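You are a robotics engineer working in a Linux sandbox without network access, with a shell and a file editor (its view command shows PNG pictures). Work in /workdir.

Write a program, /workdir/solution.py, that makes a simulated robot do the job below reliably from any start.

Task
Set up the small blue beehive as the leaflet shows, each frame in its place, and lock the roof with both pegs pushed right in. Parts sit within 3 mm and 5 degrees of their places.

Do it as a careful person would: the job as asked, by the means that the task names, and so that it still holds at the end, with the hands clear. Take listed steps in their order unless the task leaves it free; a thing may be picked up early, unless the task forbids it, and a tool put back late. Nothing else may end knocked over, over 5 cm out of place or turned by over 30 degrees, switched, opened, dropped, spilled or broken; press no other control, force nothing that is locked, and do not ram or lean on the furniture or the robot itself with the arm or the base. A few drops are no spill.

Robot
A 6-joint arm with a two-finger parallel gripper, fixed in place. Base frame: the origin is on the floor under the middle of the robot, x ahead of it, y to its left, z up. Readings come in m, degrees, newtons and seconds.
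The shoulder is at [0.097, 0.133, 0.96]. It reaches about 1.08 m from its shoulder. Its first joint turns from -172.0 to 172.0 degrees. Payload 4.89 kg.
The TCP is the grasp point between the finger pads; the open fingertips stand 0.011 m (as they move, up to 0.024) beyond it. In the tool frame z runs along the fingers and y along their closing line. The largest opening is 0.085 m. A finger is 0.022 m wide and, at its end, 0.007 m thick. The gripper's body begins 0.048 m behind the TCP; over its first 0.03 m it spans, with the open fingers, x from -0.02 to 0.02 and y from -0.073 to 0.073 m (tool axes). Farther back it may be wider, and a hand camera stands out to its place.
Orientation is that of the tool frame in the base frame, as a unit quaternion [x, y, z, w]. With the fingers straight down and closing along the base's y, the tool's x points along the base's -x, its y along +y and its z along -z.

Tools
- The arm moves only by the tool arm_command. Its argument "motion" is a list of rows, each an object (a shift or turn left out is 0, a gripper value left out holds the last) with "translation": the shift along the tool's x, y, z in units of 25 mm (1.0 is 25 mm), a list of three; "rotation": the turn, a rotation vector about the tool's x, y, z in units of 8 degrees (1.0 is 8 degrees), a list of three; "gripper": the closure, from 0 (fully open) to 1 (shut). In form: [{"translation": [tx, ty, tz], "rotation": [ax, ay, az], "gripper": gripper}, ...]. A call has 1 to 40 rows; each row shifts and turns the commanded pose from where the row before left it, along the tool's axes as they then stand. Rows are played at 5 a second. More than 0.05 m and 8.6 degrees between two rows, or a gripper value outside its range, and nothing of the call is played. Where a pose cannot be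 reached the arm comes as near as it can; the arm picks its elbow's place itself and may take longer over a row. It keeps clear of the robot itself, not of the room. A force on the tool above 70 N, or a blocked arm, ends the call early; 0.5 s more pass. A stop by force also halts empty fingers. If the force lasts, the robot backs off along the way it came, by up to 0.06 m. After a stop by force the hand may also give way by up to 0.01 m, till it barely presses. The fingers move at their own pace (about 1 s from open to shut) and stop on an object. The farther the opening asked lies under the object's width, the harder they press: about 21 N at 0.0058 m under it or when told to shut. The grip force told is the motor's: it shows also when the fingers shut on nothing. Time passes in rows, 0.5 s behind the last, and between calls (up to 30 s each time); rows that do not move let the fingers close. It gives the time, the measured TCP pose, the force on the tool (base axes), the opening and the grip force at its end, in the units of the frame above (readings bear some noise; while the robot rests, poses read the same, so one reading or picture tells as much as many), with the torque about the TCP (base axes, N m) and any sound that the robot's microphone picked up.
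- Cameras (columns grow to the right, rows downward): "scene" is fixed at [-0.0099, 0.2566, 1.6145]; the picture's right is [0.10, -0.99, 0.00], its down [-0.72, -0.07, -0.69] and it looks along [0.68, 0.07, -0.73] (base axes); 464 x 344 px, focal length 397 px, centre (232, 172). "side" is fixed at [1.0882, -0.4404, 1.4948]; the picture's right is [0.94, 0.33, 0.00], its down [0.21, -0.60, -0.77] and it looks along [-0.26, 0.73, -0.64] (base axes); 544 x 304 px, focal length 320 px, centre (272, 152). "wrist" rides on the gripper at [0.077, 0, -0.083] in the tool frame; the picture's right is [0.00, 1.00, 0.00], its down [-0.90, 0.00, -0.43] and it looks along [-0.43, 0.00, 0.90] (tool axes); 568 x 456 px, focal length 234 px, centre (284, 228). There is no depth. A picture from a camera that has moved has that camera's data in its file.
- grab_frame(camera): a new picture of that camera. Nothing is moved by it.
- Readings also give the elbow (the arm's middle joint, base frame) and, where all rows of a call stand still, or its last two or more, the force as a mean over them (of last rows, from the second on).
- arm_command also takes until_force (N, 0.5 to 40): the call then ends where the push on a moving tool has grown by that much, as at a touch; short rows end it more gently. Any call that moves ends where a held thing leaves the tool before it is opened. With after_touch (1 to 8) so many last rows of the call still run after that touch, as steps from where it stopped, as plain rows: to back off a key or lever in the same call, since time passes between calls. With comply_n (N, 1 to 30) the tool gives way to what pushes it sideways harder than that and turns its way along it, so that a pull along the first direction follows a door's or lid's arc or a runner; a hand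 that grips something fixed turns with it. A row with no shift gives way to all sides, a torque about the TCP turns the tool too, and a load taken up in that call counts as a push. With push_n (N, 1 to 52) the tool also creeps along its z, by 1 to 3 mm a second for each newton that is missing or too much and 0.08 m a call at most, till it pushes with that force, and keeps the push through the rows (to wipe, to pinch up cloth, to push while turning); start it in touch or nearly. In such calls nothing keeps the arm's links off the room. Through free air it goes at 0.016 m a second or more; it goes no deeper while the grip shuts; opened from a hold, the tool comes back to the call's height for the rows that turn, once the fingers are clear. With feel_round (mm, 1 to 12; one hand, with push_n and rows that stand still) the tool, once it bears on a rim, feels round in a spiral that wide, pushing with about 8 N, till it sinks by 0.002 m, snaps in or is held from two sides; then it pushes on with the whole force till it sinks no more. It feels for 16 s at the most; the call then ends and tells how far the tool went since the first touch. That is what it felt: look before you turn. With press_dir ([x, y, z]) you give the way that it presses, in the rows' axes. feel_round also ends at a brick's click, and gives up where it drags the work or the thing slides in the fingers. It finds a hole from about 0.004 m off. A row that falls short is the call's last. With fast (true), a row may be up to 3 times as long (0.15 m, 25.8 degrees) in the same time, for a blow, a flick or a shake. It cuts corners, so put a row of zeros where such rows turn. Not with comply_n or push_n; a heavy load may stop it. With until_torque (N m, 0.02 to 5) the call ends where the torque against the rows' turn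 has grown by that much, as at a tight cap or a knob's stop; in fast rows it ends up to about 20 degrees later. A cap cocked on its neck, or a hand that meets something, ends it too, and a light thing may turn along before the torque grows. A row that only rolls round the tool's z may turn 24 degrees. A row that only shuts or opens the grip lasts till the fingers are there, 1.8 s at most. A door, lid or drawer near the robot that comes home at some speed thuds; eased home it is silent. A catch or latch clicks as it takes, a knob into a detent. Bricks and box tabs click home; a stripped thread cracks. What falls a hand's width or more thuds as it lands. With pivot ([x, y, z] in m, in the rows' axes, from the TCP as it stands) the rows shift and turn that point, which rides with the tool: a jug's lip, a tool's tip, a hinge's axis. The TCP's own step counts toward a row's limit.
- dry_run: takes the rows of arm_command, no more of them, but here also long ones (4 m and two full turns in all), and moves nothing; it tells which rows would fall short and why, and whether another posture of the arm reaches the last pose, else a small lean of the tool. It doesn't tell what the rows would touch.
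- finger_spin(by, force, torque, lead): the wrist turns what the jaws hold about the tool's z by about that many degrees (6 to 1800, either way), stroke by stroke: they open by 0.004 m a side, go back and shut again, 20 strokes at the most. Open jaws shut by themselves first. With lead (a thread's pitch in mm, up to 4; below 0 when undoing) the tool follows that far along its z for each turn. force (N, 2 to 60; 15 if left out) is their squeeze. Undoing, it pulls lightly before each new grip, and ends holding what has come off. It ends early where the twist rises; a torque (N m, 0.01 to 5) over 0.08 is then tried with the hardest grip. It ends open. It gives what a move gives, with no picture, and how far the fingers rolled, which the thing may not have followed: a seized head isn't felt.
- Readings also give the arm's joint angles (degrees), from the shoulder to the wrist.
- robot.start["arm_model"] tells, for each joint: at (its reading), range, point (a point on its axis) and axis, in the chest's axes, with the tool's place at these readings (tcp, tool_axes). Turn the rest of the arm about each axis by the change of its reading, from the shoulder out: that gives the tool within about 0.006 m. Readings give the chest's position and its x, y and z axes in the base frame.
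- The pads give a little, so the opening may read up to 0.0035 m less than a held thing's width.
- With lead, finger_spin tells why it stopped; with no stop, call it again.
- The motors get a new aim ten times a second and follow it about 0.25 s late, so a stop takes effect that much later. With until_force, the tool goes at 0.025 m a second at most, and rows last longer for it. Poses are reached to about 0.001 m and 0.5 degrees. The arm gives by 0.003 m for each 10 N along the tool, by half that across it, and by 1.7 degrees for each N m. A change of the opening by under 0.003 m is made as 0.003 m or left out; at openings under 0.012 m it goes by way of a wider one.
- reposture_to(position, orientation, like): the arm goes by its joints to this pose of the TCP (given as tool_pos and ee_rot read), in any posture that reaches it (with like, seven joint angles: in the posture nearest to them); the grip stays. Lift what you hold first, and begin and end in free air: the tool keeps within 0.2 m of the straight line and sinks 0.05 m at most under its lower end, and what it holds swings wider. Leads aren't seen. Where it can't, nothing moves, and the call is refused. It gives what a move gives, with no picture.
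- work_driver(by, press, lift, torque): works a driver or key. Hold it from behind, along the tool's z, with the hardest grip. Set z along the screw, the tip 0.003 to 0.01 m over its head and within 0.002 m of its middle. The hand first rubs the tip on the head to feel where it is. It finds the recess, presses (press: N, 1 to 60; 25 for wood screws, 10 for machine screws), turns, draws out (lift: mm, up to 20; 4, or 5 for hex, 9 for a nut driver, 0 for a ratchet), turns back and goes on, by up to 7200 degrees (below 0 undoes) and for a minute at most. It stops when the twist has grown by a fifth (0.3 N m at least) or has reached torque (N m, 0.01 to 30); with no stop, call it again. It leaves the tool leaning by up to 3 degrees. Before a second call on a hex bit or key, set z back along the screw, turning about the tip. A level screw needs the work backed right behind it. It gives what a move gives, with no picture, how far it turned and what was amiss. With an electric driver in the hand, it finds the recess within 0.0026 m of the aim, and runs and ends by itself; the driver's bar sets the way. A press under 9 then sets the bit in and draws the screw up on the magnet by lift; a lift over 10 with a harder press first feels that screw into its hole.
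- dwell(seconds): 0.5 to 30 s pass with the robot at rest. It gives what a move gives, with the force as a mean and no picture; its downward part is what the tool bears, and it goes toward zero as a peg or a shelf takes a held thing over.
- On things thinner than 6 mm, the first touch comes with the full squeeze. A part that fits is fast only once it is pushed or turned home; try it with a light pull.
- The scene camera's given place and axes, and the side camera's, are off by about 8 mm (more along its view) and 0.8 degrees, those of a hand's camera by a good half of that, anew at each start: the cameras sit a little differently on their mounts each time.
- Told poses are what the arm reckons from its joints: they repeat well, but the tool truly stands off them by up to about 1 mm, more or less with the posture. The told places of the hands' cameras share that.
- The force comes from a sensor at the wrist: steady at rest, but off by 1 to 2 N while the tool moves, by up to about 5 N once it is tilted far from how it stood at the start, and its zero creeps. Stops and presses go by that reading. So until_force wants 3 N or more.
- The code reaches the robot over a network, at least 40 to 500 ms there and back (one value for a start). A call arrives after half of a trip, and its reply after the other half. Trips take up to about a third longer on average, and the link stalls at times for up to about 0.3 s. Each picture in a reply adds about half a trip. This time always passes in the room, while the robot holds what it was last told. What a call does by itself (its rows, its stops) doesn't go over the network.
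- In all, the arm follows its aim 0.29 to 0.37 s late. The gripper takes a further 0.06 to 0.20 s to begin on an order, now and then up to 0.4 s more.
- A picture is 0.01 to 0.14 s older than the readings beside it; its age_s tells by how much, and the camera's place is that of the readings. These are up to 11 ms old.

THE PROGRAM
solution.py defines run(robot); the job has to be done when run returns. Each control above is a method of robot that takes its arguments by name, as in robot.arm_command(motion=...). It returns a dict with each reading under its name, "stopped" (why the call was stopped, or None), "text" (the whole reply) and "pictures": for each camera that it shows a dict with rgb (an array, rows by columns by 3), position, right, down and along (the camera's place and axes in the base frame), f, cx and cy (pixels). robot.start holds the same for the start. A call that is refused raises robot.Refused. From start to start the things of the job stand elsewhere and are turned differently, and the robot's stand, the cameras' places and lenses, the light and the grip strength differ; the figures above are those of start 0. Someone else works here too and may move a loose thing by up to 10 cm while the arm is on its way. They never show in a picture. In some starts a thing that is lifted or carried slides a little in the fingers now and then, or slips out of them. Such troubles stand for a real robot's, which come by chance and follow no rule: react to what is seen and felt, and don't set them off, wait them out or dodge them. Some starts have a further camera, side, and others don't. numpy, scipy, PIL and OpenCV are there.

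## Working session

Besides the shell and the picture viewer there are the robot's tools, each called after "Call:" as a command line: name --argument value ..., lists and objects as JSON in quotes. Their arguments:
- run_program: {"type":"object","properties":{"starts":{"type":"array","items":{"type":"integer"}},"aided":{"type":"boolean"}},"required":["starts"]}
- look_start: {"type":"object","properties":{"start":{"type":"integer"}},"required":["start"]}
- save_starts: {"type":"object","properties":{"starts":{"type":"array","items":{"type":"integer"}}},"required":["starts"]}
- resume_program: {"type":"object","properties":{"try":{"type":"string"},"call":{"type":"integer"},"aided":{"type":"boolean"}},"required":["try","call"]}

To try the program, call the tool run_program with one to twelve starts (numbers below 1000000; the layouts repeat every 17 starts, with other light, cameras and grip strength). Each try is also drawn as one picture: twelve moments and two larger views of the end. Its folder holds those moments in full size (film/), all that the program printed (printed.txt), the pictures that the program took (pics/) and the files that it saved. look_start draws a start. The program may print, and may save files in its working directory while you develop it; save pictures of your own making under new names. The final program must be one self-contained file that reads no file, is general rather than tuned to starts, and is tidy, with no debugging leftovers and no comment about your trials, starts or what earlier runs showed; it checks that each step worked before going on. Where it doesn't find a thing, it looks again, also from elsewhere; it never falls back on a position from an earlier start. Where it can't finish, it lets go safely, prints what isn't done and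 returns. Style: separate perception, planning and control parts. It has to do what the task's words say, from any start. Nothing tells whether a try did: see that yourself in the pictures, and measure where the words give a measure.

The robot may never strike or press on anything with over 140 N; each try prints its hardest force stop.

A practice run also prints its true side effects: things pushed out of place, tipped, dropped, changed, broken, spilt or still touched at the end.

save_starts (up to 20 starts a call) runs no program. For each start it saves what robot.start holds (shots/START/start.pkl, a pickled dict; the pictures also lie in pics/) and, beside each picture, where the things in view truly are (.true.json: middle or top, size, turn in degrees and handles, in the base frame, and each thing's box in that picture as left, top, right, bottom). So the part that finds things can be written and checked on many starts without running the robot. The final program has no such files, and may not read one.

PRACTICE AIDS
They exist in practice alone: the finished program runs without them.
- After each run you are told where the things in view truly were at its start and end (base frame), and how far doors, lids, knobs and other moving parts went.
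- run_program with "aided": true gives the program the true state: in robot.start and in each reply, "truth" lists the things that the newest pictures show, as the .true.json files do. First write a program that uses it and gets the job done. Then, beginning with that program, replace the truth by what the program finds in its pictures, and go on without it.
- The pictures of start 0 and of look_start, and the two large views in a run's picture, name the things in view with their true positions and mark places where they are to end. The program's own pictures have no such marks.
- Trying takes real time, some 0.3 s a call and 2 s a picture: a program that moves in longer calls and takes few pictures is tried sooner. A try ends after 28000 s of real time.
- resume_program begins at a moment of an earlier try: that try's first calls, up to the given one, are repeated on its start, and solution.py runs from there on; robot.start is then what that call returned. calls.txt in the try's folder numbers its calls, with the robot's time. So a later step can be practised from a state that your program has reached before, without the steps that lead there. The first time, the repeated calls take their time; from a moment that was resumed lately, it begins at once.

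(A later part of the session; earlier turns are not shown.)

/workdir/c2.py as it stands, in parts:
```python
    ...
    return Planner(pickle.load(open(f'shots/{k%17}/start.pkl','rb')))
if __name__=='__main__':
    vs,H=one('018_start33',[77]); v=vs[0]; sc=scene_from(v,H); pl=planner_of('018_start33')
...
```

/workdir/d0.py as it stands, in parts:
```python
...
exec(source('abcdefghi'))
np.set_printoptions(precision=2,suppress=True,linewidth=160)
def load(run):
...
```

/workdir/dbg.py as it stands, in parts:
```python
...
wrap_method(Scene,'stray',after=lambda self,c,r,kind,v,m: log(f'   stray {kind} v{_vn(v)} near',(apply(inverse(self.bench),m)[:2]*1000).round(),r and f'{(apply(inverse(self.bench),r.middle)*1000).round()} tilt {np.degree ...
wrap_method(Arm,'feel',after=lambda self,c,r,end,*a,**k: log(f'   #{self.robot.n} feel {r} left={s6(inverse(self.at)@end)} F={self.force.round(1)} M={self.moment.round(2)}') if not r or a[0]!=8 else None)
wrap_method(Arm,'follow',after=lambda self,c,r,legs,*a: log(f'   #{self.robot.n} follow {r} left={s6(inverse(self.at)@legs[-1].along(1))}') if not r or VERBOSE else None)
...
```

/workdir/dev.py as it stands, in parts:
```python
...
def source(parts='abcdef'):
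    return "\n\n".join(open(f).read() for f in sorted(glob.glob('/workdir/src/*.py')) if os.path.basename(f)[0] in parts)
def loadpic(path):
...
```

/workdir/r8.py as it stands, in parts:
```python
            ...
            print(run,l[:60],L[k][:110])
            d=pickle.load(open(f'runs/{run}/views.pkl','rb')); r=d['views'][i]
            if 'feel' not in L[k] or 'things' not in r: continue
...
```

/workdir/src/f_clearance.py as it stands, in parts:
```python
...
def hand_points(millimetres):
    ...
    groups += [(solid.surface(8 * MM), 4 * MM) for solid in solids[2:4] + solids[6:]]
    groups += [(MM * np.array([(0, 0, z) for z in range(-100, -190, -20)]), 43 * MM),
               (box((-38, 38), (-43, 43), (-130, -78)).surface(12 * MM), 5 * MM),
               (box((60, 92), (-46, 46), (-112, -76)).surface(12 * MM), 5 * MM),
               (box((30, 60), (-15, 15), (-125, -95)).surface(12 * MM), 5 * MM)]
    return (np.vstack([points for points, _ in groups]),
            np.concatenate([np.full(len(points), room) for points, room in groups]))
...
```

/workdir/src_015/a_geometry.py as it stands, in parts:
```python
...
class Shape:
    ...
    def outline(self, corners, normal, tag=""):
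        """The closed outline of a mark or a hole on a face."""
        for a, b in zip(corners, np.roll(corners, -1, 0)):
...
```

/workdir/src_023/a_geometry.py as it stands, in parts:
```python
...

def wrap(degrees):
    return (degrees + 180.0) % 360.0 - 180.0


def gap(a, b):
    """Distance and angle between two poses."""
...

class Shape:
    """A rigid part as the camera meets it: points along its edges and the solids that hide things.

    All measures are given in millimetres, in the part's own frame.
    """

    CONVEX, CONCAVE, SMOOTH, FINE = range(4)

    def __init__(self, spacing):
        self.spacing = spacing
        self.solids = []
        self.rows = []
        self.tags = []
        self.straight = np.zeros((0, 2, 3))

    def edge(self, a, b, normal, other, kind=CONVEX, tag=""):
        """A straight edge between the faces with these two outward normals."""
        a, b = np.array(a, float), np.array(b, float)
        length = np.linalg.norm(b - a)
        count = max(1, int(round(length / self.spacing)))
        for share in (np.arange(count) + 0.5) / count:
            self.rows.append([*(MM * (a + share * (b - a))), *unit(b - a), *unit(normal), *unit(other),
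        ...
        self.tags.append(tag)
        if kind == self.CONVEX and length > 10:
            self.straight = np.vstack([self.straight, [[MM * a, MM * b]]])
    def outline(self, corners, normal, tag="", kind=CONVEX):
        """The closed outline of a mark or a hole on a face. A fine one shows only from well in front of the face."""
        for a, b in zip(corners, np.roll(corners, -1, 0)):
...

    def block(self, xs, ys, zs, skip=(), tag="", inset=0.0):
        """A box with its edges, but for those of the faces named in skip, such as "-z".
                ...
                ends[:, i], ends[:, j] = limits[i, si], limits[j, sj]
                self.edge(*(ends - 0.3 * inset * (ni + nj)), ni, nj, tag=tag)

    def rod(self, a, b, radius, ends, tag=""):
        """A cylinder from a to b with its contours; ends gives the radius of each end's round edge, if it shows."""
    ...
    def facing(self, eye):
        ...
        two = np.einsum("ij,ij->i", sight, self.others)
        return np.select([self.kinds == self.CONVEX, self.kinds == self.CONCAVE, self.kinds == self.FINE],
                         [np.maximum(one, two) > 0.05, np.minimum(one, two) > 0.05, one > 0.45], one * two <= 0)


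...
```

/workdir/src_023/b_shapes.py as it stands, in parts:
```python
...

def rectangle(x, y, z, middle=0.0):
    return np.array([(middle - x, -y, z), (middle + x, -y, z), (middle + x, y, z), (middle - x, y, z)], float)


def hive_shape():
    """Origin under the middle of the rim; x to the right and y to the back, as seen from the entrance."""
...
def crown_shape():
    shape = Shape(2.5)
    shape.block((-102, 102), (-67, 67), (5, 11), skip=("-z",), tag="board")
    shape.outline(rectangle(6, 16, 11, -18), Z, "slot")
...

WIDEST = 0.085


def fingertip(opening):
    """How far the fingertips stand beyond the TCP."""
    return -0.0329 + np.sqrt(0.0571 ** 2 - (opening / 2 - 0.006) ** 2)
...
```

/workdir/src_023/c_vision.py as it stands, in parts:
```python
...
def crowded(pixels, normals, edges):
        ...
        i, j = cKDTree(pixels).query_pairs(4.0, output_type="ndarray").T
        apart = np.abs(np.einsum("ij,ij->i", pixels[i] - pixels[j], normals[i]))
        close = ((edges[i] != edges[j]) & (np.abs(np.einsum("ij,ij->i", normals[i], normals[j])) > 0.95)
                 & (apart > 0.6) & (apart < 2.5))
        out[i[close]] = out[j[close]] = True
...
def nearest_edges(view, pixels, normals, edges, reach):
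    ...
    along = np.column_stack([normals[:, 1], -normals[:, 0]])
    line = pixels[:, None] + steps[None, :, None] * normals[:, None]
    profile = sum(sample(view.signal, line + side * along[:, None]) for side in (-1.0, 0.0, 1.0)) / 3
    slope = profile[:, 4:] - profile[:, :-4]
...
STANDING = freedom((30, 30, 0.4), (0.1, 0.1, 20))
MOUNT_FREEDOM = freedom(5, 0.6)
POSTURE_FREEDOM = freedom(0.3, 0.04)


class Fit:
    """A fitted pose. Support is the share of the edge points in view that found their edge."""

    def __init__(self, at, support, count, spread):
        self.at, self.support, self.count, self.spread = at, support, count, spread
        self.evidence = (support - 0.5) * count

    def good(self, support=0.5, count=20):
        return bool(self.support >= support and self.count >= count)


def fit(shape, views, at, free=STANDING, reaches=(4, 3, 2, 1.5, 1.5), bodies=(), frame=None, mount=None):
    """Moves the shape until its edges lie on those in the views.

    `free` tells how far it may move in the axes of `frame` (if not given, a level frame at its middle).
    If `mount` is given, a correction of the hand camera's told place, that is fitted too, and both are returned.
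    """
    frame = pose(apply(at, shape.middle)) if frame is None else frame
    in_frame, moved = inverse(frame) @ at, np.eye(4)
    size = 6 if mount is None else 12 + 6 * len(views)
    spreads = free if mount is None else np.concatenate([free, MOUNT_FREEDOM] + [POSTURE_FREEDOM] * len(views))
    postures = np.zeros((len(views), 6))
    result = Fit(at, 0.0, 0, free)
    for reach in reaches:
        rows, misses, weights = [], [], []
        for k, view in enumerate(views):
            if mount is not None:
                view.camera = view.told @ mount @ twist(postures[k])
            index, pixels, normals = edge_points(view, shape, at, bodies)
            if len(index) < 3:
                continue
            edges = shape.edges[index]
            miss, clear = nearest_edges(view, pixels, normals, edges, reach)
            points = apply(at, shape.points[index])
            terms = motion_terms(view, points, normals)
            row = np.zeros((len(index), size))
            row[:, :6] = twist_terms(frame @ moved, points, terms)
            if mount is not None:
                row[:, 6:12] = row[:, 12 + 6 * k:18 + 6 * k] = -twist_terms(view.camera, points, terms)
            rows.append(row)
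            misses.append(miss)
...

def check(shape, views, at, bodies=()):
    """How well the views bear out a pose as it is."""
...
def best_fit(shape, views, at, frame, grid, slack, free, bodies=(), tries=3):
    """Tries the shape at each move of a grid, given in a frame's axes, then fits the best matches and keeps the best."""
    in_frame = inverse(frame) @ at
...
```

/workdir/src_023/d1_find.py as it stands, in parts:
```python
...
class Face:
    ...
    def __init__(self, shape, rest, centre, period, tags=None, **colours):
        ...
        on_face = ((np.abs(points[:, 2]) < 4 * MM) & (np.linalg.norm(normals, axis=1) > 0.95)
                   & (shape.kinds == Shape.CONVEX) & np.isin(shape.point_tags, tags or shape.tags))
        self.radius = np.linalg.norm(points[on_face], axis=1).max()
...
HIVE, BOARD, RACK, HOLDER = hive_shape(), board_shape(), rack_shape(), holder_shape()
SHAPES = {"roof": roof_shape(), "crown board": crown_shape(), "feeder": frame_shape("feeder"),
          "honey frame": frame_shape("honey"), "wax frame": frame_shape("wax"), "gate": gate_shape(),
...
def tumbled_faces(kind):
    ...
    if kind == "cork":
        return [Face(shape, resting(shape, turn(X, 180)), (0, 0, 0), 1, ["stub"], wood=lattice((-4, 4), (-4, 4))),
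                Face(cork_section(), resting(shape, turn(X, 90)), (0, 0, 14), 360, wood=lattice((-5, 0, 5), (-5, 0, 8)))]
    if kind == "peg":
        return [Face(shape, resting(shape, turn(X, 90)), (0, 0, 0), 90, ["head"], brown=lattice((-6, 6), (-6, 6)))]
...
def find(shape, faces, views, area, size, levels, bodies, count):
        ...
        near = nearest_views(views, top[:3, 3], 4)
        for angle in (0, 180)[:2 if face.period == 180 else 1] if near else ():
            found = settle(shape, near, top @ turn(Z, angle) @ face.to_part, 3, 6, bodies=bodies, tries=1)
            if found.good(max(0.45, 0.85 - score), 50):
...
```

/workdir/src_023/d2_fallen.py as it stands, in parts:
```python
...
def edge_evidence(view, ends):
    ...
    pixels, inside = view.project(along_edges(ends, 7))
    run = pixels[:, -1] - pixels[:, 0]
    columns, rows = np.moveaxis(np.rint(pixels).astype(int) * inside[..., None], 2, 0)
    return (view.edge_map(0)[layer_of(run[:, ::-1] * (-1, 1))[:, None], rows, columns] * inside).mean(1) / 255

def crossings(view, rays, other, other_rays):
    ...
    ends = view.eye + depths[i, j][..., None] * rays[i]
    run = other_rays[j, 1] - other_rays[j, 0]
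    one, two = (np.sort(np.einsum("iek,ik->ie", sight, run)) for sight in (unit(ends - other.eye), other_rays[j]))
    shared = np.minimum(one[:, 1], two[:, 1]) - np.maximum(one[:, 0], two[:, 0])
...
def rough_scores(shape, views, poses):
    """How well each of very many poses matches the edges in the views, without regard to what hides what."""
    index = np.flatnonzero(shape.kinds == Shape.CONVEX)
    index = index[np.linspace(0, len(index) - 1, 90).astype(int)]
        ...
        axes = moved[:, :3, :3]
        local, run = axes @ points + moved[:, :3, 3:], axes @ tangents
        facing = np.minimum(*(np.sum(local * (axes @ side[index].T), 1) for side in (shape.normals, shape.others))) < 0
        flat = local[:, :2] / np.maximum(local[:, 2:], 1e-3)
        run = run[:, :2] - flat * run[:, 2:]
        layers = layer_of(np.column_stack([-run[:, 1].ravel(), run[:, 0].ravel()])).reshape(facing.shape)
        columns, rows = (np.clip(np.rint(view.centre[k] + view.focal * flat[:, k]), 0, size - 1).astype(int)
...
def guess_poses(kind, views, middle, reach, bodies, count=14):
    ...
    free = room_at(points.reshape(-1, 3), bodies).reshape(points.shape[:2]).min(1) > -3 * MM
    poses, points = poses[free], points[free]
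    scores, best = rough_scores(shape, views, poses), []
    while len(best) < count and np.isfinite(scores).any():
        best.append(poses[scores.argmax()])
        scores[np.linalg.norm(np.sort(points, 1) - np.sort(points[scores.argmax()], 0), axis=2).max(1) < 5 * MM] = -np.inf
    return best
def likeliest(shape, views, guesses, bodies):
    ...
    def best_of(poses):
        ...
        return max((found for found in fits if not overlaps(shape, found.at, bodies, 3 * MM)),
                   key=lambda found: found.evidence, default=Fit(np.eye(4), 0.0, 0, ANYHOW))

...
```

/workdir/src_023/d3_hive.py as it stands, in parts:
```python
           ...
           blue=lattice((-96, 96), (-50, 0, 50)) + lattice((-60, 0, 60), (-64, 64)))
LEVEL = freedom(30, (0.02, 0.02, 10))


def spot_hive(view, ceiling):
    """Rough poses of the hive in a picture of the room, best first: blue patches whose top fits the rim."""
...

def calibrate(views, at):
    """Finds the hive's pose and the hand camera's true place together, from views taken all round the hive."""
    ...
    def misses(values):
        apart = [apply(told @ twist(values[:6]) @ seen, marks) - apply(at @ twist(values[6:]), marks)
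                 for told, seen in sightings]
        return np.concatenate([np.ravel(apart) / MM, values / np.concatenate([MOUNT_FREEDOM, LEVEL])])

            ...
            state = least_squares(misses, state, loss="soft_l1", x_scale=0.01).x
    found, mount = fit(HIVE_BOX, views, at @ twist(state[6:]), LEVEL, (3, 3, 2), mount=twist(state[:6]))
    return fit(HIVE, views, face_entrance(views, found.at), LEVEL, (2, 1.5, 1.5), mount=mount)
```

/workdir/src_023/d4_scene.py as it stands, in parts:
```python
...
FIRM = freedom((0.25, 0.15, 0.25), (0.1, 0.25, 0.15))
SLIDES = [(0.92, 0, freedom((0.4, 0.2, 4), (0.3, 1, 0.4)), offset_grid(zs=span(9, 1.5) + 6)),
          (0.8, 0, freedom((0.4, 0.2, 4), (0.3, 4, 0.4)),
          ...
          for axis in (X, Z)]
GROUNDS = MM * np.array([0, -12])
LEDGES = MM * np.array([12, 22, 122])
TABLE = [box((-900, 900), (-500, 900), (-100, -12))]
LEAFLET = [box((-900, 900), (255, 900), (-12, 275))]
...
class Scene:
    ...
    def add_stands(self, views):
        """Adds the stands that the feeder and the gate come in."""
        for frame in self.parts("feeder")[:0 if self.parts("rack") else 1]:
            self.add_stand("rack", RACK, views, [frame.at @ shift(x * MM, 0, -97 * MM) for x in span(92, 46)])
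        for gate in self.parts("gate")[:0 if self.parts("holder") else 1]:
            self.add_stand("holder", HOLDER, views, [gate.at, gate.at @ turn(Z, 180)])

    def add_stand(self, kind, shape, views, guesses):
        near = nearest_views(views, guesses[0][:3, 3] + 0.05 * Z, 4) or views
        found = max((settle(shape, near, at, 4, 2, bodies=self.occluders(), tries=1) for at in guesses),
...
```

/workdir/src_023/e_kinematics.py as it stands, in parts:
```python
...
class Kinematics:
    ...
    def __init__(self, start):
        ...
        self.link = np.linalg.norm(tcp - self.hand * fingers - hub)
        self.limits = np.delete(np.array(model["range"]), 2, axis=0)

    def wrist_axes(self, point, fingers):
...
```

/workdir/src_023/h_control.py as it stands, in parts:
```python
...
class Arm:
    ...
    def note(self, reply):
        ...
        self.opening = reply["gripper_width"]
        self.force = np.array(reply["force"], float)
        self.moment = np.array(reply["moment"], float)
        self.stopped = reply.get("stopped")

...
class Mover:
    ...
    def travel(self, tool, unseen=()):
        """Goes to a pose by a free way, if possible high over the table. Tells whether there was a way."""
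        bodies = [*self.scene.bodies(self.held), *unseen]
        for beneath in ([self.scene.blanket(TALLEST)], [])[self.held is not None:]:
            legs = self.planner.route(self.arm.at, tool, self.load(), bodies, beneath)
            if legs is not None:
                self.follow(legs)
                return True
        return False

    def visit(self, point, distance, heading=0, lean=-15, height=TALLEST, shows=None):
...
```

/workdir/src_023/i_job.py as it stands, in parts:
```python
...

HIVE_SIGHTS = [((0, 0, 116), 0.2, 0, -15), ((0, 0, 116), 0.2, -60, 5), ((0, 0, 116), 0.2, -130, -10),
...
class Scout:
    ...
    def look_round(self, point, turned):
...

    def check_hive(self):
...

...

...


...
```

```bash
cd /workdir && python - <<'E'
def sub(p,a,b,n=1):
    p='/workdir/src/'+p; s=open(p).read(); assert s.count(a)==n,(p,a,s.count(a)); open(p,'w').write(s.replace(a,b))
sub('a_geometry.py','''    All measures are given in millimetres, in the part's own frame.
    """

    CONVEX, CONCAVE, SMOOTH, FINE = range(4)
''','''    All measures are given in millimetres, in the part's own frame. The edges of a thin plate, like those that stand
    for a smooth surface, count only where they form the contour. A fine mark shows only from well in front of it.
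    """

    CONVEX, THIN, CONCAVE, SMOOTH, FINE = range(5)
    SHARP = (CONVEX, THIN)
''')
sub('a_geometry.py','if kind == self.CONVEX and length > 10:','if kind in self.SHARP and length > 10:')
sub('a_geometry.py','''        """The closed outline of a mark or a hole on a face. A fine one shows only from well in front of the face."""''','''        """The closed outline of a mark or a hole on a face."""''')
sub('a_geometry.py','def block(self, xs, ys, zs, skip=(), tag="", inset=0.0):','def block(self, xs, ys, zs, skip=(), tag="", inset=0.0, kind=CONVEX):')
sub('a_geometry.py','ni, nj, tag=tag)','ni, nj, kind, tag)')
sub('b_shapes.py','shape.block((-102, 102), (-67, 67), (5, 11), skip=("-z",), tag="board")','shape.block((-102, 102), (-67, 67), (5, 11), tag="board", kind=Shape.THIN)')
sub('d1_find.py','& (shape.kinds == Shape.CONVEX) & np.isin','& np.isin(shape.kinds, Shape.SHARP) & np.isin')
sub('d2_fallen.py','index = np.flatnonzero(shape.kinds == Shape.CONVEX)','index = np.flatnonzero(np.isin(shape.kinds, Shape.SHARP))')
E
cat > r9.py <<'E'
from c2 import *
from multiprocessing import Pool
def old():
    shape = Shape(2.5)
    shape.block((-102, 102), (-67, 67), (5, 11), skip=("-z",), tag="board")
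    shape.outline(rectangle(6, 16, 11, -18), Z, "slot")
    shape.ring((72, 0, 11), Z, 10.5, tag="hole")
    shape.rod((23, 0, 17.5), (23, 0, 28.5), 10, (9.7, 9.7), "knob")
    shape.solids += [box((17, 29), (-6, 6), (11, 18)), box((-89, 89), (-60, 60), (0, 5))]
    return shape.finish()
NEW,OLD=SHAPES['crown board'],old()
def job(run):
    d=pickle.load(open(f'runs/{run}/views.pkl','rb'))
    n=next(i for i,r in enumerate(d['views']) if any(k=='crown board' for k,_ in r['things']))
    vs,H=one(run,range(n+1)); sc=scene_from(vs[n],H); th=sc.parts('crown board')[0]; vs=vs[:n]
    near=nearest_views(vs,th.middle,4); out=run
    o=truth_of(near[0],'crown board',th.middle) if near[0].truth else None
    for s in (OLD,NEW):
        f=settle(s,near,th.at,3,6,bodies=sc.occluders(th),tries=1)
        out+=f' | {f.support:.2f}/{f.count}'+(f' {(f.at[:3,3]-truth_pose(o)[:3,3])*1000}' if o else '')
    sc.things.remove(th); p=sc.find('crown board',top_faces('crown board'),vs,apply(H,(0.02,-0.04,0)),(1.2,0.6),GROUNDS)
    return out+f' found {[round(apart(NEW,x,th.at)*1000,1) for x in p]}'
if __name__=='__main__':
    runs=[f.split('/')[1] for f in sorted(glob.glob('runs/02[03]*/views.pkl'))]
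    with Pool(2) as p: print('\n'.join(p.map(job,runs,1)))
E
time python r9.py
```

```text
020_start51 | 0.92/1302 [-0.05  0.07  0.08] | 0.85/1302 [-0.23  0.14  0.09] found [np.float64(0.3)]
020_start52 | 0.81/1139 [-0.87 -1.96  0.26] | 0.76/1140 [-0.99 -1.84  0.37] found [np.float64(0.2)]
020_start53 | 0.88/1323 [0.11 0.04 0.11] | 0.82/1325 [0.05 0.05 0.16] found [np.float64(0.1)]
020_start54 | 0.88/1287 [ 0.85  0.78 -0.37] | 0.79/1286 [ 0.77  0.68 -0.26] found [np.float64(0.3)]
020_start55 | 0.73/1220 [ 0.68  0.03 -0.49] | 0.79/1220 [ 0.26  0.01 -0.35] found [np.float64(0.5)]
020_start56 | 0.93/1241 [ 0.16 -0.61  0.26] | 0.78/1237 [-0.06 -0.63  0.31] found [np.float64(0.3)]
020_start57 | 0.92/1081 [-0.19 -0.57  0.26] | 0.73/1085 [-0.39 -0.45  0.25] found [np.float64(0.4)]
020_start58 | 0.93/1144 [-0.25 -0.62 -0.82] | 0.82/1144 [-0.24 -0.65 -0.74] found [np.float64(0.1)]
020_start59 | 0.74/1219 [-0.66  0.01 -0.81] | 0.73/1214 [-1.18 -0.37 -0.35] found [np.float64(1.4)]
020_start60 | 0.89/1215 [-0.49  0.23  0.64] | 0.87/1217 [-0.81  0.32  0.52] found [np.float64(0.5)]
020_start61 | 0.89/1288 [-0.12  0.32 -0.83] | 0.77/1287 [-0.36  0.18 -0.58] found [np.float64(0.5)]
020_start62 | 0.87/1079 [ 1.46 -0.21  1.12] | 0.89/1073 [1.31 0.01 1.15] found [np.float64(0.6)]
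023_start63 | 0.90/1196 [-1.13  0.31 -0.28] | 0.87/1189 [-1.32  0.34  0.  ] found [np.float64(0.6)]
023_start64 | 0.88/1221 [ 0.78 -1.31  0.17] | 0.82/1214 [ 0.4  -1.18  0.24] found [np.float64(0.7)]
023_start65 | 0.87/1277 [0.01 0.43 0.08] | 0.79/1278 [-0.06  0.58  0.1 ] found [np.float64(0.4)]
023_start66 | 0.90/1326 [-0.22 -0.37 -0.11] | 0.79/1327 [-0.43 -0.45  0.01] found [np.float64(0.4)]
023_start67 | 0.88/1308 [-0.47  0.07 -0.27] | 0.87/1309 [-0.67  0.04 -0.29] found [np.float64(0.3)]
023_start68 | 0.81/1255 [-0.1  -0.55  0.48] | 0.83/1255 [-0.58 -0.42  0.85] found [np.float64(0.9)]
023_start69 | 0.89/1326 [ 0.49 -1.11  0.6 ] | 0.77/1327 [ 0.13 -0.88  0.57] found [np.float64(0.3)]
023_start70 | 0.91/1375 [ 0.04 -0.03  0.88] | 0.93/1376 [-0.    0.01  0.94] found [np.float64(0.3)]
023_start71 | 0.83/1294 [ 0.51  1.25 -0.45] | 0.75/1292 [ 0.29  0.98 -0.  ] found [np.float64(0.7)]
023_start72 | 0.89/1228 [ 0.14 -0.18  0.38] | 0.82/1230 [-0.03 -0.11  0.33] found [np.float64(0.3)]
023_start73 | 0.81/1254 [ 0.99 -0.64  0.2 ] | 0.81/1256 [ 0.56 -0.74  0.32] found [np.float64(0.8)]
023_start74 | 0.86/1245 [-0.28 -0.97  1.29] | 0.82/1243 [-0.52 -0.66  1.21] found [np.float64(0.5)]
real	0m25.700s
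user	0m47.970s
sys	0m1.926s
```

```bash
cd /workdir && python - <<'E'
def sub(p,a,b,n=1):
    p='/workdir/src/'+p; s=open(p).read(); assert s.count(a)==n,(p,a,s.count(a)); open(p,'w').write(s.replace(a,b))
sub('a_geometry.py','''    All measures are given in millimetres, in the part's own frame. The edges of a thin plate, like those that stand
    for a smooth surface, count only where they form the contour. A fine mark shows only from well in front of it.
''','''    All measures are given in millimetres, in the part's own frame.
''')
sub('a_geometry.py','''        """The closed outline of a mark or a hole on a face."""''','''        """The closed outline of a mark or a hole on a face. A fine one shows only from well in front of the face."""''')
sub('a_geometry.py','def block(self, xs, ys, zs, skip=(), tag="", inset=0.0, kind=CONVEX):','def block(self, xs, ys, zs, skip=(), tag="", inset=0.0):')
sub('a_geometry.py','ni, nj, kind, tag)','ni, nj, tag=tag)')
sub('a_geometry.py','''    def rod(self''','''    def plate(self, x, y, zs, tag=""):
        """A thin, flat box. Where one of its narrow sides is barely seen, the farther edge of that side is what shows."""
        self.solids.append(box((-x, x), (-y, y), zs))
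        for z, face in zip(zs, (-Z, Z)):
            corners = rectangle(x, y, z)
            for a, b in zip(corners, np.roll(corners, -1, 0)):
                self.edge(a, b, face, np.cross(b - a, Z), self.THIN, tag)

    def rod(self''')
sub('a_geometry.py','''        return np.select([self.kinds == self.CONVEX, self.kinds == self.CONCAVE, self.kinds == self.FINE],
                         [np.maximum(one, two) > 0.05, np.minimum(one, two) > 0.05, one > 0.45], one * two <= 0)
''','''        return np.choose(self.kinds, [np.maximum(one, two) > 0.05, (one > 0) != ((two > 0) & (two < 0.35)),
                                      np.minimum(one, two) > 0.05, one * two <= 0, one > 0.45])
''')
sub('b_shapes.py','shape.block((-102, 102), (-67, 67), (5, 11), tag="board", kind=Shape.THIN)','shape.plate(102, 67, (5, 11), "board")')
r='''def rectangle(x, y, z, middle=0.0):
    return np.array([(middle - x, -y, z), (middle + x, -y, z), (middle + x, y, z), (middle - x, y, z)], float)


'''
sub('b_shapes.py',r,'')
sub('a_geometry.py','class Shape:',r+'class Shape:')
E
python r9.py | cut -c1-110; cat > r10.py <<'E'
exec(open('r4.py').read().split("s=crown(True); s.kinds")[0])
ev(SHAPES['crown board'],'plate')
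E
python r10.py
```

```text
020_start51 | 0.92/1302 [-0.05  0.07  0.08] | 0.87/1294 [-0.16  0.06  0.08] found [np.float64(0.2)]
020_start52 | 0.81/1139 [-0.87 -1.96  0.26] | 0.85/1134 [-0.82 -1.91  0.21] found [np.float64(0.4)]
020_start53 | 0.88/1323 [0.11 0.04 0.11] | 0.82/1316 [ 0.1  -0.02  0.14] found [np.float64(0.1)]
020_start54 | 0.88/1287 [ 0.85  0.78 -0.37] | 0.79/1274 [ 0.77  0.68 -0.26] found [np.float64(0.2)]
020_start55 | 0.73/1220 [ 0.68  0.03 -0.49] | 0.72/1213 [ 0.31 -0.04 -0.33] found [np.float64(0.5)]
020_start56 | 0.93/1241 [ 0.16 -0.61  0.26] | 0.81/1230 [-0.01 -0.69  0.29] found [np.float64(0.2)]
020_start57 | 0.92/1081 [-0.19 -0.57  0.26] | 0.80/1080 [-0.25 -0.58  0.26] found [np.float64(0.1)]
020_start58 | 0.93/1144 [-0.25 -0.62 -0.82] | 0.85/1136 [-0.25 -0.65 -0.79] found [np.float64(0.1)]
020_start59 | 0.74/1219 [-0.66  0.01 -0.81] | 0.74/1204 [-1.16 -0.35 -0.36] found [np.float64(1.4)]
020_start60 | 0.89/1215 [-0.49  0.23  0.64] | 0.84/1210 [-0.71  0.26  0.53] found [np.float64(0.4)]
020_start61 | 0.89/1288 [-0.12  0.32 -0.83] | 0.84/1297 [-0.23  0.32 -0.7 ] found [np.float64(0.3)]
020_start62 | 0.87/1079 [ 1.46 -0.21  1.12] | 0.87/1065 [ 1.43 -0.12  1.13] found [np.float64(0.4)]
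023_start63 | 0.90/1196 [-1.13  0.31 -0.28] | 0.90/1180 [-1.23  0.27 -0.08] found [np.float64(0.6)]
023_start64 | 0.88/1221 [ 0.78 -1.31  0.17] | 0.86/1206 [ 0.56 -1.1   0.24] found [np.float64(0.5)]
023_start65 | 0.87/1277 [0.01 0.43 0.08] | 0.81/1270 [-0.02  0.51  0.03] found [np.float64(0.2)]
023_start66 | 0.90/1326 [-0.22 -0.37 -0.11] | 0.80/1353 [-0.42 -0.43 -0.02] found [np.float64(0.3)]
023_start67 | 0.88/1308 [-0.47  0.07 -0.27] | 0.82/1301 [-0.66  0.04 -0.29] found [np.float64(0.3)]
023_start68 | 0.81/1255 [-0.1  -0.55  0.48] | 0.79/1248 [-0.46 -0.56  0.66] found [np.float64(0.8)]
023_start69 | 0.89/1326 [ 0.49 -1.11  0.6 ] | 0.89/1321 [ 0.52 -1.07  0.6 ] found [np.float64(0.1)]
023_start70 | 0.91/1375 [ 0.04 -0.03  0.88] | 0.90/1366 [ 0.04 -0.05  0.88] found [np.float64(0.0)]
023_start71 | 0.83/1294 [ 0.51  1.25 -0.45] | 0.75/1280 [ 0.27  1.01 -0.  ] found [np.float64(0.7)]
023_start72 | 0.89/1228 [ 0.14 -0.18  0.38] | 0.83/1226 [ 0.04 -0.18  0.34] found [np.float64(0.2)]
023_start73 | 0.81/1254 [ 0.99 -0.64  0.2 ] | 0.84/1250 [ 0.61 -0.78  0.32] found [np.float64(0.7)]
023_start74 | 0.86/1245 [-0.28 -0.97  1.29] | 0.80/1239 [-0.4  -0.79  1.16] found [np.float64(0.3)]
plate rest 121 mean [-0.34  0.16  0.09  0.85] sd [0.56 0.67 0.47 0.08] >1.5: 2 low support 11
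plate held 86 mean [-0.49 -0.17 -0.62  0.9 ] sd [0.51 0.71 0.49 0.04] >1.5: 0 low support 0
plate onhive 308 mean [ 0.03  0.05 -0.03  0.87] sd [0.55 0.59 0.66 0.06] >1.5: 1 low support 7
```

```bash
cd /workdir && python build.py && awk 'length>120{print FILENAME":"FNR": "length}' src/*.py; python -m pyflakes solution.py 2>&1 | head; python -m pycodestyle --max-line-length=120 solution.py 2>&1 | head -5; python - <<'E'
import ast,re,collections
s=open('/workdir/solution.py').read(); t=ast.parse(s)
words=collections.Counter(re.findall(r'[A-Za-z_]\w*',s))
defs=set()
for n in ast.walk(t):
    if isinstance(n,(ast.FunctionDef,ast.ClassDef)): defs.add(n.name)
    if isinstance(n,ast.Name) and isinstance(n.ctx,ast.Store): defs.add(n.id)
print([d for d in defs if words[d]<2])
st=collections.Counter(n.attr for n in ast.walk(t) if isinstance(n,ast.Attribute) and isinstance(n.ctx,ast.Store))
ld=collections.Counter(n.attr for n in ast.walk(t) if isinstance(n,ast.Attribute) and isinstance(n.ctx,ast.Load))
print('attrs never read',[a for a in st if not ld[a]])
for f in ast.walk(t):
    if isinstance(f,ast.FunctionDef):
        loads={n.id for n in ast.walk(f) if isinstance(n,ast.Name) and isinstance(n.ctx,ast.Load)}
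        stores={n.id for n in ast.walk(f) if isinstance(n,ast.Name) and isinstance(n.ctx,ast.Store)}|{a.arg for a in f.args.args}
        u=[x for x in stores-loads if x not in('_','self')]
        if u: print(f.name,u)
top={n.name for n in t.body if isinstance(n,(ast.FunctionDef,ast.ClassDef))}
for f in ast.walk(t):
    if isinstance(f,ast.FunctionDef):
        stores={n.id for n in ast.walk(f) if isinstance(n,ast.Name) and isinstance(n.ctx,ast.Store)}|{a.arg for a in f.args.args}
        if stores&top: print('shadow',f.name,stores&top)
meth={n.name for c in t.body if isinstance(c,ast.ClassDef) for n in c.body if isinstance(n,ast.FunctionDef)}
print('methods unused',[m for m in meth if not ld[m] and not m.startswith('__')])
print([ (f.name,f.end_lineno-f.lineno) for f in ast.walk(t) if isinstance(f,ast.FunctionDef) and f.end_lineno-f.lineno>30])
E
```

```text
src/a_geometry.py:217: 122
src/b_shapes.py:160: 125
src/b_shapes.py:161: 125
src/c_vision.py:288: 121
src/d1_find.py:167: 121
src/d2_fallen.py:140: 122
python3.13: No module named pyflakes
python3.13: No module named pycodestyle
['wrap']
attrs never read ['limits', 'force', 'moment', 'spread']
shadow crowded {'apart'}
shadow nearest_edges {'line'}
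shadow edge_evidence {'run'}
shadow crossings {'run'}
shadow rough_scores {'run'}
shadow calibrate {'apart'}
shadow misses {'apart'}
methods unused []
[('fit', 55)]
```

```bash
cd /workdir && cp solution.py pre_tidy.py && python - <<'E'
def sub(p,a,b,n=1):
    p='/workdir/src/'+p; s=open(p).read(); assert s.count(a)==n,(p,a,s.count(a)); open(p,'w').write(s.replace(a,b))
# geometry
sub('a_geometry.py','''def wrap(degrees):
    return (degrees + 180.0) % 360.0 - 180.0


''','')
sub('a_geometry.py','''"""A thin, flat box. Where one of its narrow sides is barely seen, the farther edge of that side is what shows."""''','''"""A thin, flat box. Where a narrow side is barely seen, it is the farther edge of that side that shows."""''')
# shapes
sub('b_shapes.py','''    solids = []
    for side in (-1, 1):
        for corners in (
                [(11, half, tip), (11, half + 7, tip), (11, half, tip - 38), (11, half + 7, tip - 38)],
                [(7.5, half + 7, tip - 5), (7.5, half + 14, tip - 7), (7.5, half + 7, tip - 45), (7.5, half + 15, tip - 45)],
                [(20, half + 2, tip - 46), (20, half + 7, tip - 41), (20, half + 14, tip - 45), (20, 5, -80), (20, 20, -84)],
                [(14, half + 7, tip - 45), (14, half + 25, tip - 44), (14, half + 31, tip - 52), (14, 20, -88),
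                 (14, 56 + 0.4 * half, -88)]):
            solids.append(Solid(MM * np.array([(sign * x, side * y, z) for x, y, z in corners for sign in (-1, 1)])))
    return solids + [box((-30, 30), (-22, 22), (-90, -62))]
''','''    profiles = [
        (11, [(half, tip), (half + 7, tip), (half, tip - 38), (half + 7, tip - 38)]),
        (7.5, [(half + 7, tip - 5), (half + 14, tip - 7), (half + 7, tip - 45), (half + 15, tip - 45)]),
        (20, [(half + 2, tip - 46), (half + 7, tip - 41), (half + 14, tip - 45), (5, -80), (20, -84)]),
        (14, [(half + 7, tip - 45), (half + 25, tip - 44), (half + 31, tip - 52), (20, -88), (56 + 0.4 * half, -88)])]
    fingers = [Solid(MM * np.array([(sign * x, side * y, z) for y, z in profile for sign in (-1, 1)]))
               for side in (-1, 1) for x, profile in profiles]
    return fingers + [box((-30, 30), (-22, 22), (-90, -62))]
''')
# vision
sub('c_vision.py','''        apart = np.abs(''','''        between = np.abs(''')
sub('c_vision.py','(apart > 0.6) & (apart < 2.5)','(between > 0.6) & (between < 2.5)')
sub('c_vision.py','''    line = pixels[:, None] + steps[None, :, None] * normals[:, None]
    profile = sum(sample(view.signal, line + side''','''    across = pixels[:, None] + steps[None, :, None] * normals[:, None]
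    profile = sum(sample(view.signal, across + side''')
s=open('/workdir/src/c_vision.py').read()
a=s.index('class Fit:'); b=s.index('def check(')
s=s[:a]+'''class Fit:
    """A fitted pose. Support is the share of the edge points in view that found their edge."""

    def __init__(self, at, support=0.0, count=0):
        self.at, self.support, self.count = at, support, count
        self.evidence = (support - 0.5) * count

    def good(self, support=0.5, count=20):
        return bool(self.support >= support and self.count >= count)


def measure_edges(view, shape, at, bodies, reach):
    """The shape's edge points in a view, how they move in it, and for each one a row of three figures: by how many
    pixels it misses the picture's edge, how clear that edge is, and its share in a fit. None if too few are in view."""
    index, pixels, normals = edge_points(view, shape, at, bodies)
    if len(index) < 3:
        return None
    edges, points = shape.edges[index], apply(at, shape.points[index])
    share = np.where(crowded(pixels, normals, edges), 0.2, 1.0) / np.sqrt(np.bincount(edges)[edges])
    figures = np.column_stack([*nearest_edges(view, pixels, normals, edges, reach), share])
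    return points, motion_terms(view, points, normals), figures


def robust_step(rows, misses, weights, state, spreads, reach):
    """The change of a state that best undoes the misses, ever less swayed by outliers, and the misses that are left.

    The state is drawn towards zero, each of its values according to its spread.
    """
    left = misses
    for scale in np.geomspace(reach, max(0.3 * reach, 0.45), 4):
        weight = weights / (1 + (left / scale) ** 2) ** 2 / 0.4 ** 2
        normal = rows.T @ (rows * weight[:, None]) + np.diag(spreads ** -2.0)
        step = np.linalg.solve(normal, rows.T @ (weight * misses) - state / spreads ** 2)
        left = misses - rows @ step
    return step, left


def fit(shape, views, at, free=STANDING, reaches=(4, 3, 2, 1.5, 1.5), bodies=(), frame=None):
    """Moves the shape until its edges lie on those in the views, looking so many pixels far in each round.

    `free` tells how far it may move in the axes of `frame` (if not given, a level frame at its middle).
    """
    frame = pose(apply(at, shape.middle)) if frame is None else frame
    in_frame, moved, result = inverse(frame) @ at, np.eye(4), Fit(at)
    for reach in reaches:
        measured = list(filter(None, (measure_edges(view, shape, result.at, bodies, reach) for view in views)))
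        if not measured:
            break
        points, terms, figures = map(np.vstack, zip(*measured))
        misses, clear, share = figures.T
        step, left = robust_step(twist_terms(frame @ moved, points, terms), misses, clear * share,
                                 untwist(moved), free, reach)
        moved = moved @ twist(step)
        result = Fit(frame @ moved @ in_frame, support_of(clear, left), len(left))
    return result


def support_of(clear, misses):
    return float(np.mean((clear > 0.4) & (np.abs(misses) < 1.0)))


'''+s[b:]
open('/workdir/src/c_vision.py','w').write(s)
sub('c_vision.py','''MOUNT_FREEDOM = freedom(5, 0.6)
POSTURE_FREEDOM = freedom(0.3, 0.04)
''','')
sub('c_vision.py','''"""Tries the shape at each move of a grid, given in a frame's axes, then fits the best matches and keeps the best."""''','''"""Tries the shape at each move of a grid, given in a frame's axes, fits the best matches and keeps the best."""''')
# hive
sub('d3_hive.py','''LEVEL = freedom(30, (0.02, 0.02, 10))
''','''LEVEL = freedom(30, (0.02, 0.02, 10))
MOUNT_FREEDOM = freedom(5, 0.6)
POSTURE_FREEDOM = freedom(0.3, 0.04)
''')
sub('d3_hive.py','''def calibrate(views, at):''','''def fit_with_mount(shape, views, at, mount, reaches):
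    """Fits a level shape together with the mount, which corrects the hand camera's told place in all the views.

    Each view may also be a little off by itself, with the arm's posture. Gives the fit and the mount.
    """
    frame = pose(apply(at, shape.middle))
    in_frame, moved, result = inverse(frame) @ at, np.eye(4), Fit(at)
    postures = np.zeros((len(views), 6))
    spreads = np.concatenate([LEVEL, MOUNT_FREEDOM] + [POSTURE_FREEDOM] * len(views))
    for reach in reaches:
        rows, figures = [], []
        for k, view in enumerate(views):
            view.camera = view.told @ mount @ twist(postures[k])
            if measured := measure_edges(view, shape, result.at, (), reach):
                points, terms, own_figures = measured
                row = np.zeros((len(points), len(spreads)))
                row[:, :6] = twist_terms(frame @ moved, points, terms)
                row[:, 6:12] = row[:, 12 + 6 * k:18 + 6 * k] = -twist_terms(view.camera, points, terms)
                rows.append(row)
                figures.append(own_figures)
        if not rows:
            break
        misses, clear, share = np.vstack(figures).T
        state = np.concatenate([untwist(moved), untwist(mount), postures.ravel()])
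        step, left = robust_step(np.vstack(rows), misses, clear * share, state, spreads, reach)
        moved, mount = moved @ twist(step[:6]), mount @ twist(step[6:12])
        postures += step[12:].reshape(-1, 6)
        result = Fit(frame @ moved @ in_frame, support_of(clear, left), len(left))
    for view in views:
        view.camera = view.told @ mount
    return result, mount


def calibrate(views, at):''')
sub('d3_hive.py','''        apart = [apply(told @ twist(values[:6]) @ seen, marks) - apply(at @ twist(values[6:]), marks)
                 for told, seen in sightings]
        return np.concatenate([np.ravel(apart) / MM''','''        offsets = [apply(told @ twist(values[:6]) @ seen, marks) - apply(at @ twist(values[6:]), marks)
                   for told, seen in sightings]
        return np.concatenate([np.ravel(offsets) / MM''')
sub('d3_hive.py','''    found, mount = fit(HIVE_BOX, views, at @ twist(state[6:]), LEVEL, (3, 3, 2), mount=twist(state[:6]))
    return fit(HIVE, views, face_entrance(views, found.at), LEVEL, (2, 1.5, 1.5), mount=mount)
''','''    found, mount = fit_with_mount(HIVE_BOX, views, at @ twist(state[6:]), twist(state[:6]), (3, 3, 2))
    return fit_with_mount(HIVE, views, face_entrance(views, found.at), mount, (2, 1.5, 1.5))
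''')
# find
sub('d1_find.py','''        return [Face(shape, resting(shape, turn(X, 180)), (0, 0, 0), 1, ["stub"], wood=lattice((-4, 4), (-4, 4))),
                Face(cork_section(), resting(shape, turn(X, 90)), (0, 0, 14), 360, wood=lattice((-5, 0, 5), (-5, 0, 8)))]
''','''        upside_down, on_side = resting(shape, turn(X, 180)), resting(shape, turn(X, 90))
        return [Face(shape, upside_down, (0, 0, 0), 1, ["stub"], wood=lattice((-4, 4), (-4, 4))),
                Face(cork_section(), on_side, (0, 0, 14), 360, wood=lattice((-5, 0, 5), (-5, 0, 8)))]
''')
sub('d1_find.py','''        for angle in (0, 180)[:2 if face.period == 180 else 1] if near else ():
''','''        if not near:
            continue
        for angle in (0, 180) if face.period == 180 else (0,):
''')
# fallen
sub('d2_fallen.py','''    run = pixels[:, -1] - pixels[:, 0]
''','''    runs = pixels[:, -1] - pixels[:, 0]
''')
sub('d2_fallen.py','layer_of(run[:, ::-1] * (-1, 1))','layer_of(runs[:, ::-1] * (-1, 1))')
sub('d2_fallen.py','''    run = other_rays[j, 1] - other_rays[j, 0]
    one, two = (np.sort(np.einsum("iek,ik->ie", sight, run))''','''    runs = other_rays[j, 1] - other_rays[j, 0]
    one, two = (np.sort(np.einsum("iek,ik->ie", sight, runs))''')
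sub('d2_fallen.py','local, run = axes @','local, runs = axes @')
sub('d2_fallen.py','''        run = run[:, :2] - flat * run[:, 2:]
        layers = layer_of(np.column_stack([-run[:, 1].ravel(), run[:, 0].ravel()]))''','''        runs = runs[:, :2] - flat * runs[:, 2:]
        layers = layer_of(np.column_stack([-runs[:, 1].ravel(), runs[:, 0].ravel()]))''')
sub('d2_fallen.py','''    poses, points = poses[free], points[free]
''','''    poses, points = poses[free], np.sort(points[free], 1)
''')
sub('d2_fallen.py','scores[np.linalg.norm(np.sort(points, 1) - np.sort(points[scores.argmax()], 0), axis=2).max(1) < 5 * MM] = -np.inf','scores[np.linalg.norm(points - points[scores.argmax()], axis=2).max(1) < 5 * MM] = -np.inf')
sub('d2_fallen.py','default=Fit(np.eye(4), 0.0, 0, ANYHOW))','default=Fit(np.eye(4)))')
# scene
sub('d4_scene.py','''        for frame in self.parts("feeder")[:0 if self.parts("rack") else 1]:
            self.add_stand("rack", RACK, views, [frame.at @ shift(x * MM, 0, -97 * MM) for x in span(92, 46)])
        for gate in self.parts("gate")[:0 if self.parts("holder") else 1]:
            self.add_stand("holder", HOLDER, views, [gate.at, gate.at @ turn(Z, 180)])

    def add_stand(self, kind, shape, views, guesses):
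''','''        for feeder in self.parts("feeder"):
            self.add_stand("rack", RACK, views, [feeder.at @ shift(x * MM, 0, -97 * MM) for x in span(92, 46)])
        for gate in self.parts("gate"):
            self.add_stand("holder", HOLDER, views, [gate.at, gate.at @ turn(Z, 180)])

    def add_stand(self, kind, shape, views, guesses):
        if self.parts(kind):
            return
''')
sub('d4_scene.py','''SLIDES = [(0.92''','''# Ways in which a held part may have shifted: the support below which each is tried, the least number of edge points
# that it takes, its freedom, and the grid that is searched.
SLIDES = [(0.92''')
sub('d4_scene.py','''GROUNDS = MM * np.array([0, -12])
LEDGES = MM * np.array([12, 22, 122])
''','''GROUNDS = MM * np.array([0, -12])  # the board and the table
LEDGES = MM * np.array([12, 22, 122])  # the hive's floor, the gate's holder and the crown board
''')
# kinematics, control
sub('e_kinematics.py','''        self.limits = np.delete(np.array(model["range"]), 2, axis=0)
''','')
sub('h_control.py','''        self.force = np.array(reply["force"], float)
        self.moment = np.array(reply["moment"], float)
''','')
sub('h_control.py','''        """Goes to a pose by a free way, if possible high over the table. Tells whether there was a way."""
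        bodies = [*self.scene.bodies(self.held), *unseen]
        for beneath in ([self.scene.blanket(TALLEST)], [])[self.held is not None:]:
            legs = self.planner.route(self.arm.at, tool, self.load(), bodies, beneath)
            if legs is not None:
                self.follow(legs)
                return True
        return False
''','''        """Goes to a pose by a free way; the empty hand keeps high if it can. Tells whether there was a way."""
        route = functools.partial(self.planner.route, self.arm.at, tool, self.load(),
                                  [*self.scene.bodies(self.held), *unseen])
        legs = (self.held is None and route([self.scene.blanket(TALLEST)])) or route()
        if legs:
            self.follow(legs)
        return bool(legs)
''')
sub('f_clearance.py','''    groups += [(MM * np.array([(0, 0, z) for z in range(-100, -190, -20)]), 43 * MM),
               (box((-38, 38), (-43, 43), (-130, -78)).surface(12 * MM), 5 * MM),
               (box((60, 92), (-46, 46), (-112, -76)).surface(12 * MM), 5 * MM),
               (box((30, 60), (-15, 15), (-125, -95)).surface(12 * MM), 5 * MM)]
''','''    groups += [(solid.surface(12 * MM), 5 * MM) for solid in (GRIPPER_BODY, HAND_CAMERA, CAMERA_BRACKET)]
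    groups += [(MM * np.array([(0, 0, z) for z in range(-100, -190, -20)]), 43 * MM)]
''')
sub('b_shapes.py','''WIDEST = 0.085
''','''WIDEST = 0.085
GRIPPER_BODY = box((-38, 38), (-43, 43), (-130, -78))
HAND_CAMERA = box((60, 92), (-46, 46), (-112, -76))
CAMERA_BRACKET = box((30, 60), (-15, 15), (-125, -95))
''')
# job
sub('i_job.py','''HIVE_SIGHTS = [''','''# Where the camera is pointed, in mm from the hive; some with its distance, heading and lean.
HIVE_SIGHTS = [''')
sub('i_job.py','''        for kind in self.scene.missing() if len(views) > 2 else ():
            part''','''        if len(views) < 3:
            return
        for kind in self.scene.missing():
            part''')
sub('i_job.py','''            if any(self.scene.gone(part, view) for view in views[:1]) and self.scene.track(part, views) is False:''','''            if views and self.scene.gone(part, views[0]) and self.scene.track(part, views) is False:''')
sub('i_job.py','''        site = self.scene.parts(step.site)[0]
        for thing in (site.base, site) if step.site != "board" else ():
            if thing is not None:
                self.scene.track(thing, views)
''','''        site = self.scene.parts(step.site)[0]
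        for thing in (site.base, site):
            if thing is not None and thing.kind != "board":
                self.scene.track(thing, views)
''')
sub('i_job.py','''NUDGES = [''','''# Offsets from the true line for one go after another at putting a part in: ahead, aside and twisted (mm).
NUDGES = [''')
sub('i_job.py','''        covered = {"crown board": self.steps[:6], "roof": self.steps[6:9]}.get(step.kind)
        if covered:
            self.recheck(covered, self.scout.check_hive())
''','''        if step.kind in COVERS:
            self.recheck(self.steps_of(*COVERS[step.kind]), self.scout.check_hive())
''')
sub('i_job.py','''    def choose(self, step):''','''    def steps_of(self, *kinds):
        return [step for step in self.steps if step.kind in kinds]

    def choose(self, step):''')
sub('i_job.py','''        for step in self.steps[-2:]:
            if not any''','''        pegs = self.steps_of("peg")
        for step in pegs:
            if not any''')
sub('i_job.py','''        self.scout.track_site(self.steps[-1], views)
        self.recheck(self.steps[-2:], views)
''','''        self.scout.track_site(pegs[0], views)
        self.recheck(pegs, views)
''')
sub('i_job.py','''MOST_MISHAPS, MOST_GOES = 7, 14
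''','''MOST_MISHAPS, MOST_GOES = 7, 14
COVERS = {"crown board": ("gate", "honey frame", "wax frame", "feeder"), "roof": ("crown board", "cork", "queen cage")}
''')
sub('i_job.py','''SETBACKS = (Mishap, ValueError, LookupError, cv2.error)  # the others: views that show too little to work with
''','''# Besides mishaps, these are what views that show too little to work with can raise.
SETBACKS = (Mishap, ValueError, LookupError, cv2.error)
''')
s=open('/workdir/dbg.py').read()
s=s.replace('F={self.force.round(1)} M={self.moment.round(2)}','F={np.round(self.robot.last["force"],1)} M={np.round(self.robot.last["moment"],2)}')
open('/workdir/dbg.py','w').write(s)
s=open('/workdir/d0.py').read()
s=s.replace("np.set_printoptions","def wrap(d): return (d+180.0)%360.0-180.0\nnp.set_printoptions",1)
open('/workdir/d0.py','w').write(s)
E
python build.py && awk 'length>120{print FILENAME":"FNR": "length}' src/*.py; cat > reg.py <<'E'
import numpy as np,pickle,time,importlib
import pre_tidy as A, solution as B
for run in ('023_start68','023_start63'):
    d=pickle.load(open(f'runs/{run}/views.pkl','rb')); res=[]
    for M in (A,B):
        t=time.time()
        vs=[M.View(r['pic'],r['tool'],r['opening']) for r in d['views'][:53]]
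        f,m=M.calibrate(vs[:7],d['hive']@M.shift(0.002,0.001,0))
        for v in vs: v.camera=v.told@m
        sc=M.Scene(); sc.begin(f.at); sc.add_board(vs[:16]); sc.add_parts(vs[:16]); sc.add_stands(vs[:16])
        out=[f.at,m]+[t.at for t in sc.things]
        if run.endswith('68'):
            for p in sc.parts('wax frame'): sc.things.remove(p)
            out.append(sc.stray('wax frame',vs[48:53],M.apply(f.at,(-0.08,0.013,0.05))).at)
        out.append(np.pad(np.vstack([s.corners for s in M.hand_solids(30)]).sum(0)*np.ones((4,1)),((0,0),(0,1))))
        res.append(np.array(out)); print(run,len(out),'%.0fs'%(time.time()-t))
    print(np.abs(res[0]-res[1]).max())
E
python reg.py
```

```text
023_start68 20 17s
023_start68 20 17s
0.0
023_start63 19 14s
023_start63 19 14s
0.0
```

```bash
cd /workdir && python build.py d && tail -5 solution.py
```

```text
    try: JOB.run()
    except Exception: print(traceback.format_exc()[-900:])
    _print('real %.0fs cpu %.0fs'%(time.time()-t,time.process_time()))
    open('log.txt','w').write('\n'.join(LOG)+'\n')
    pickle.dump(dict(views=VIEWS,hive=JOB.scene.bench,mount=JOB.mover.arm.mount),open('views.pkl','wb'))
```

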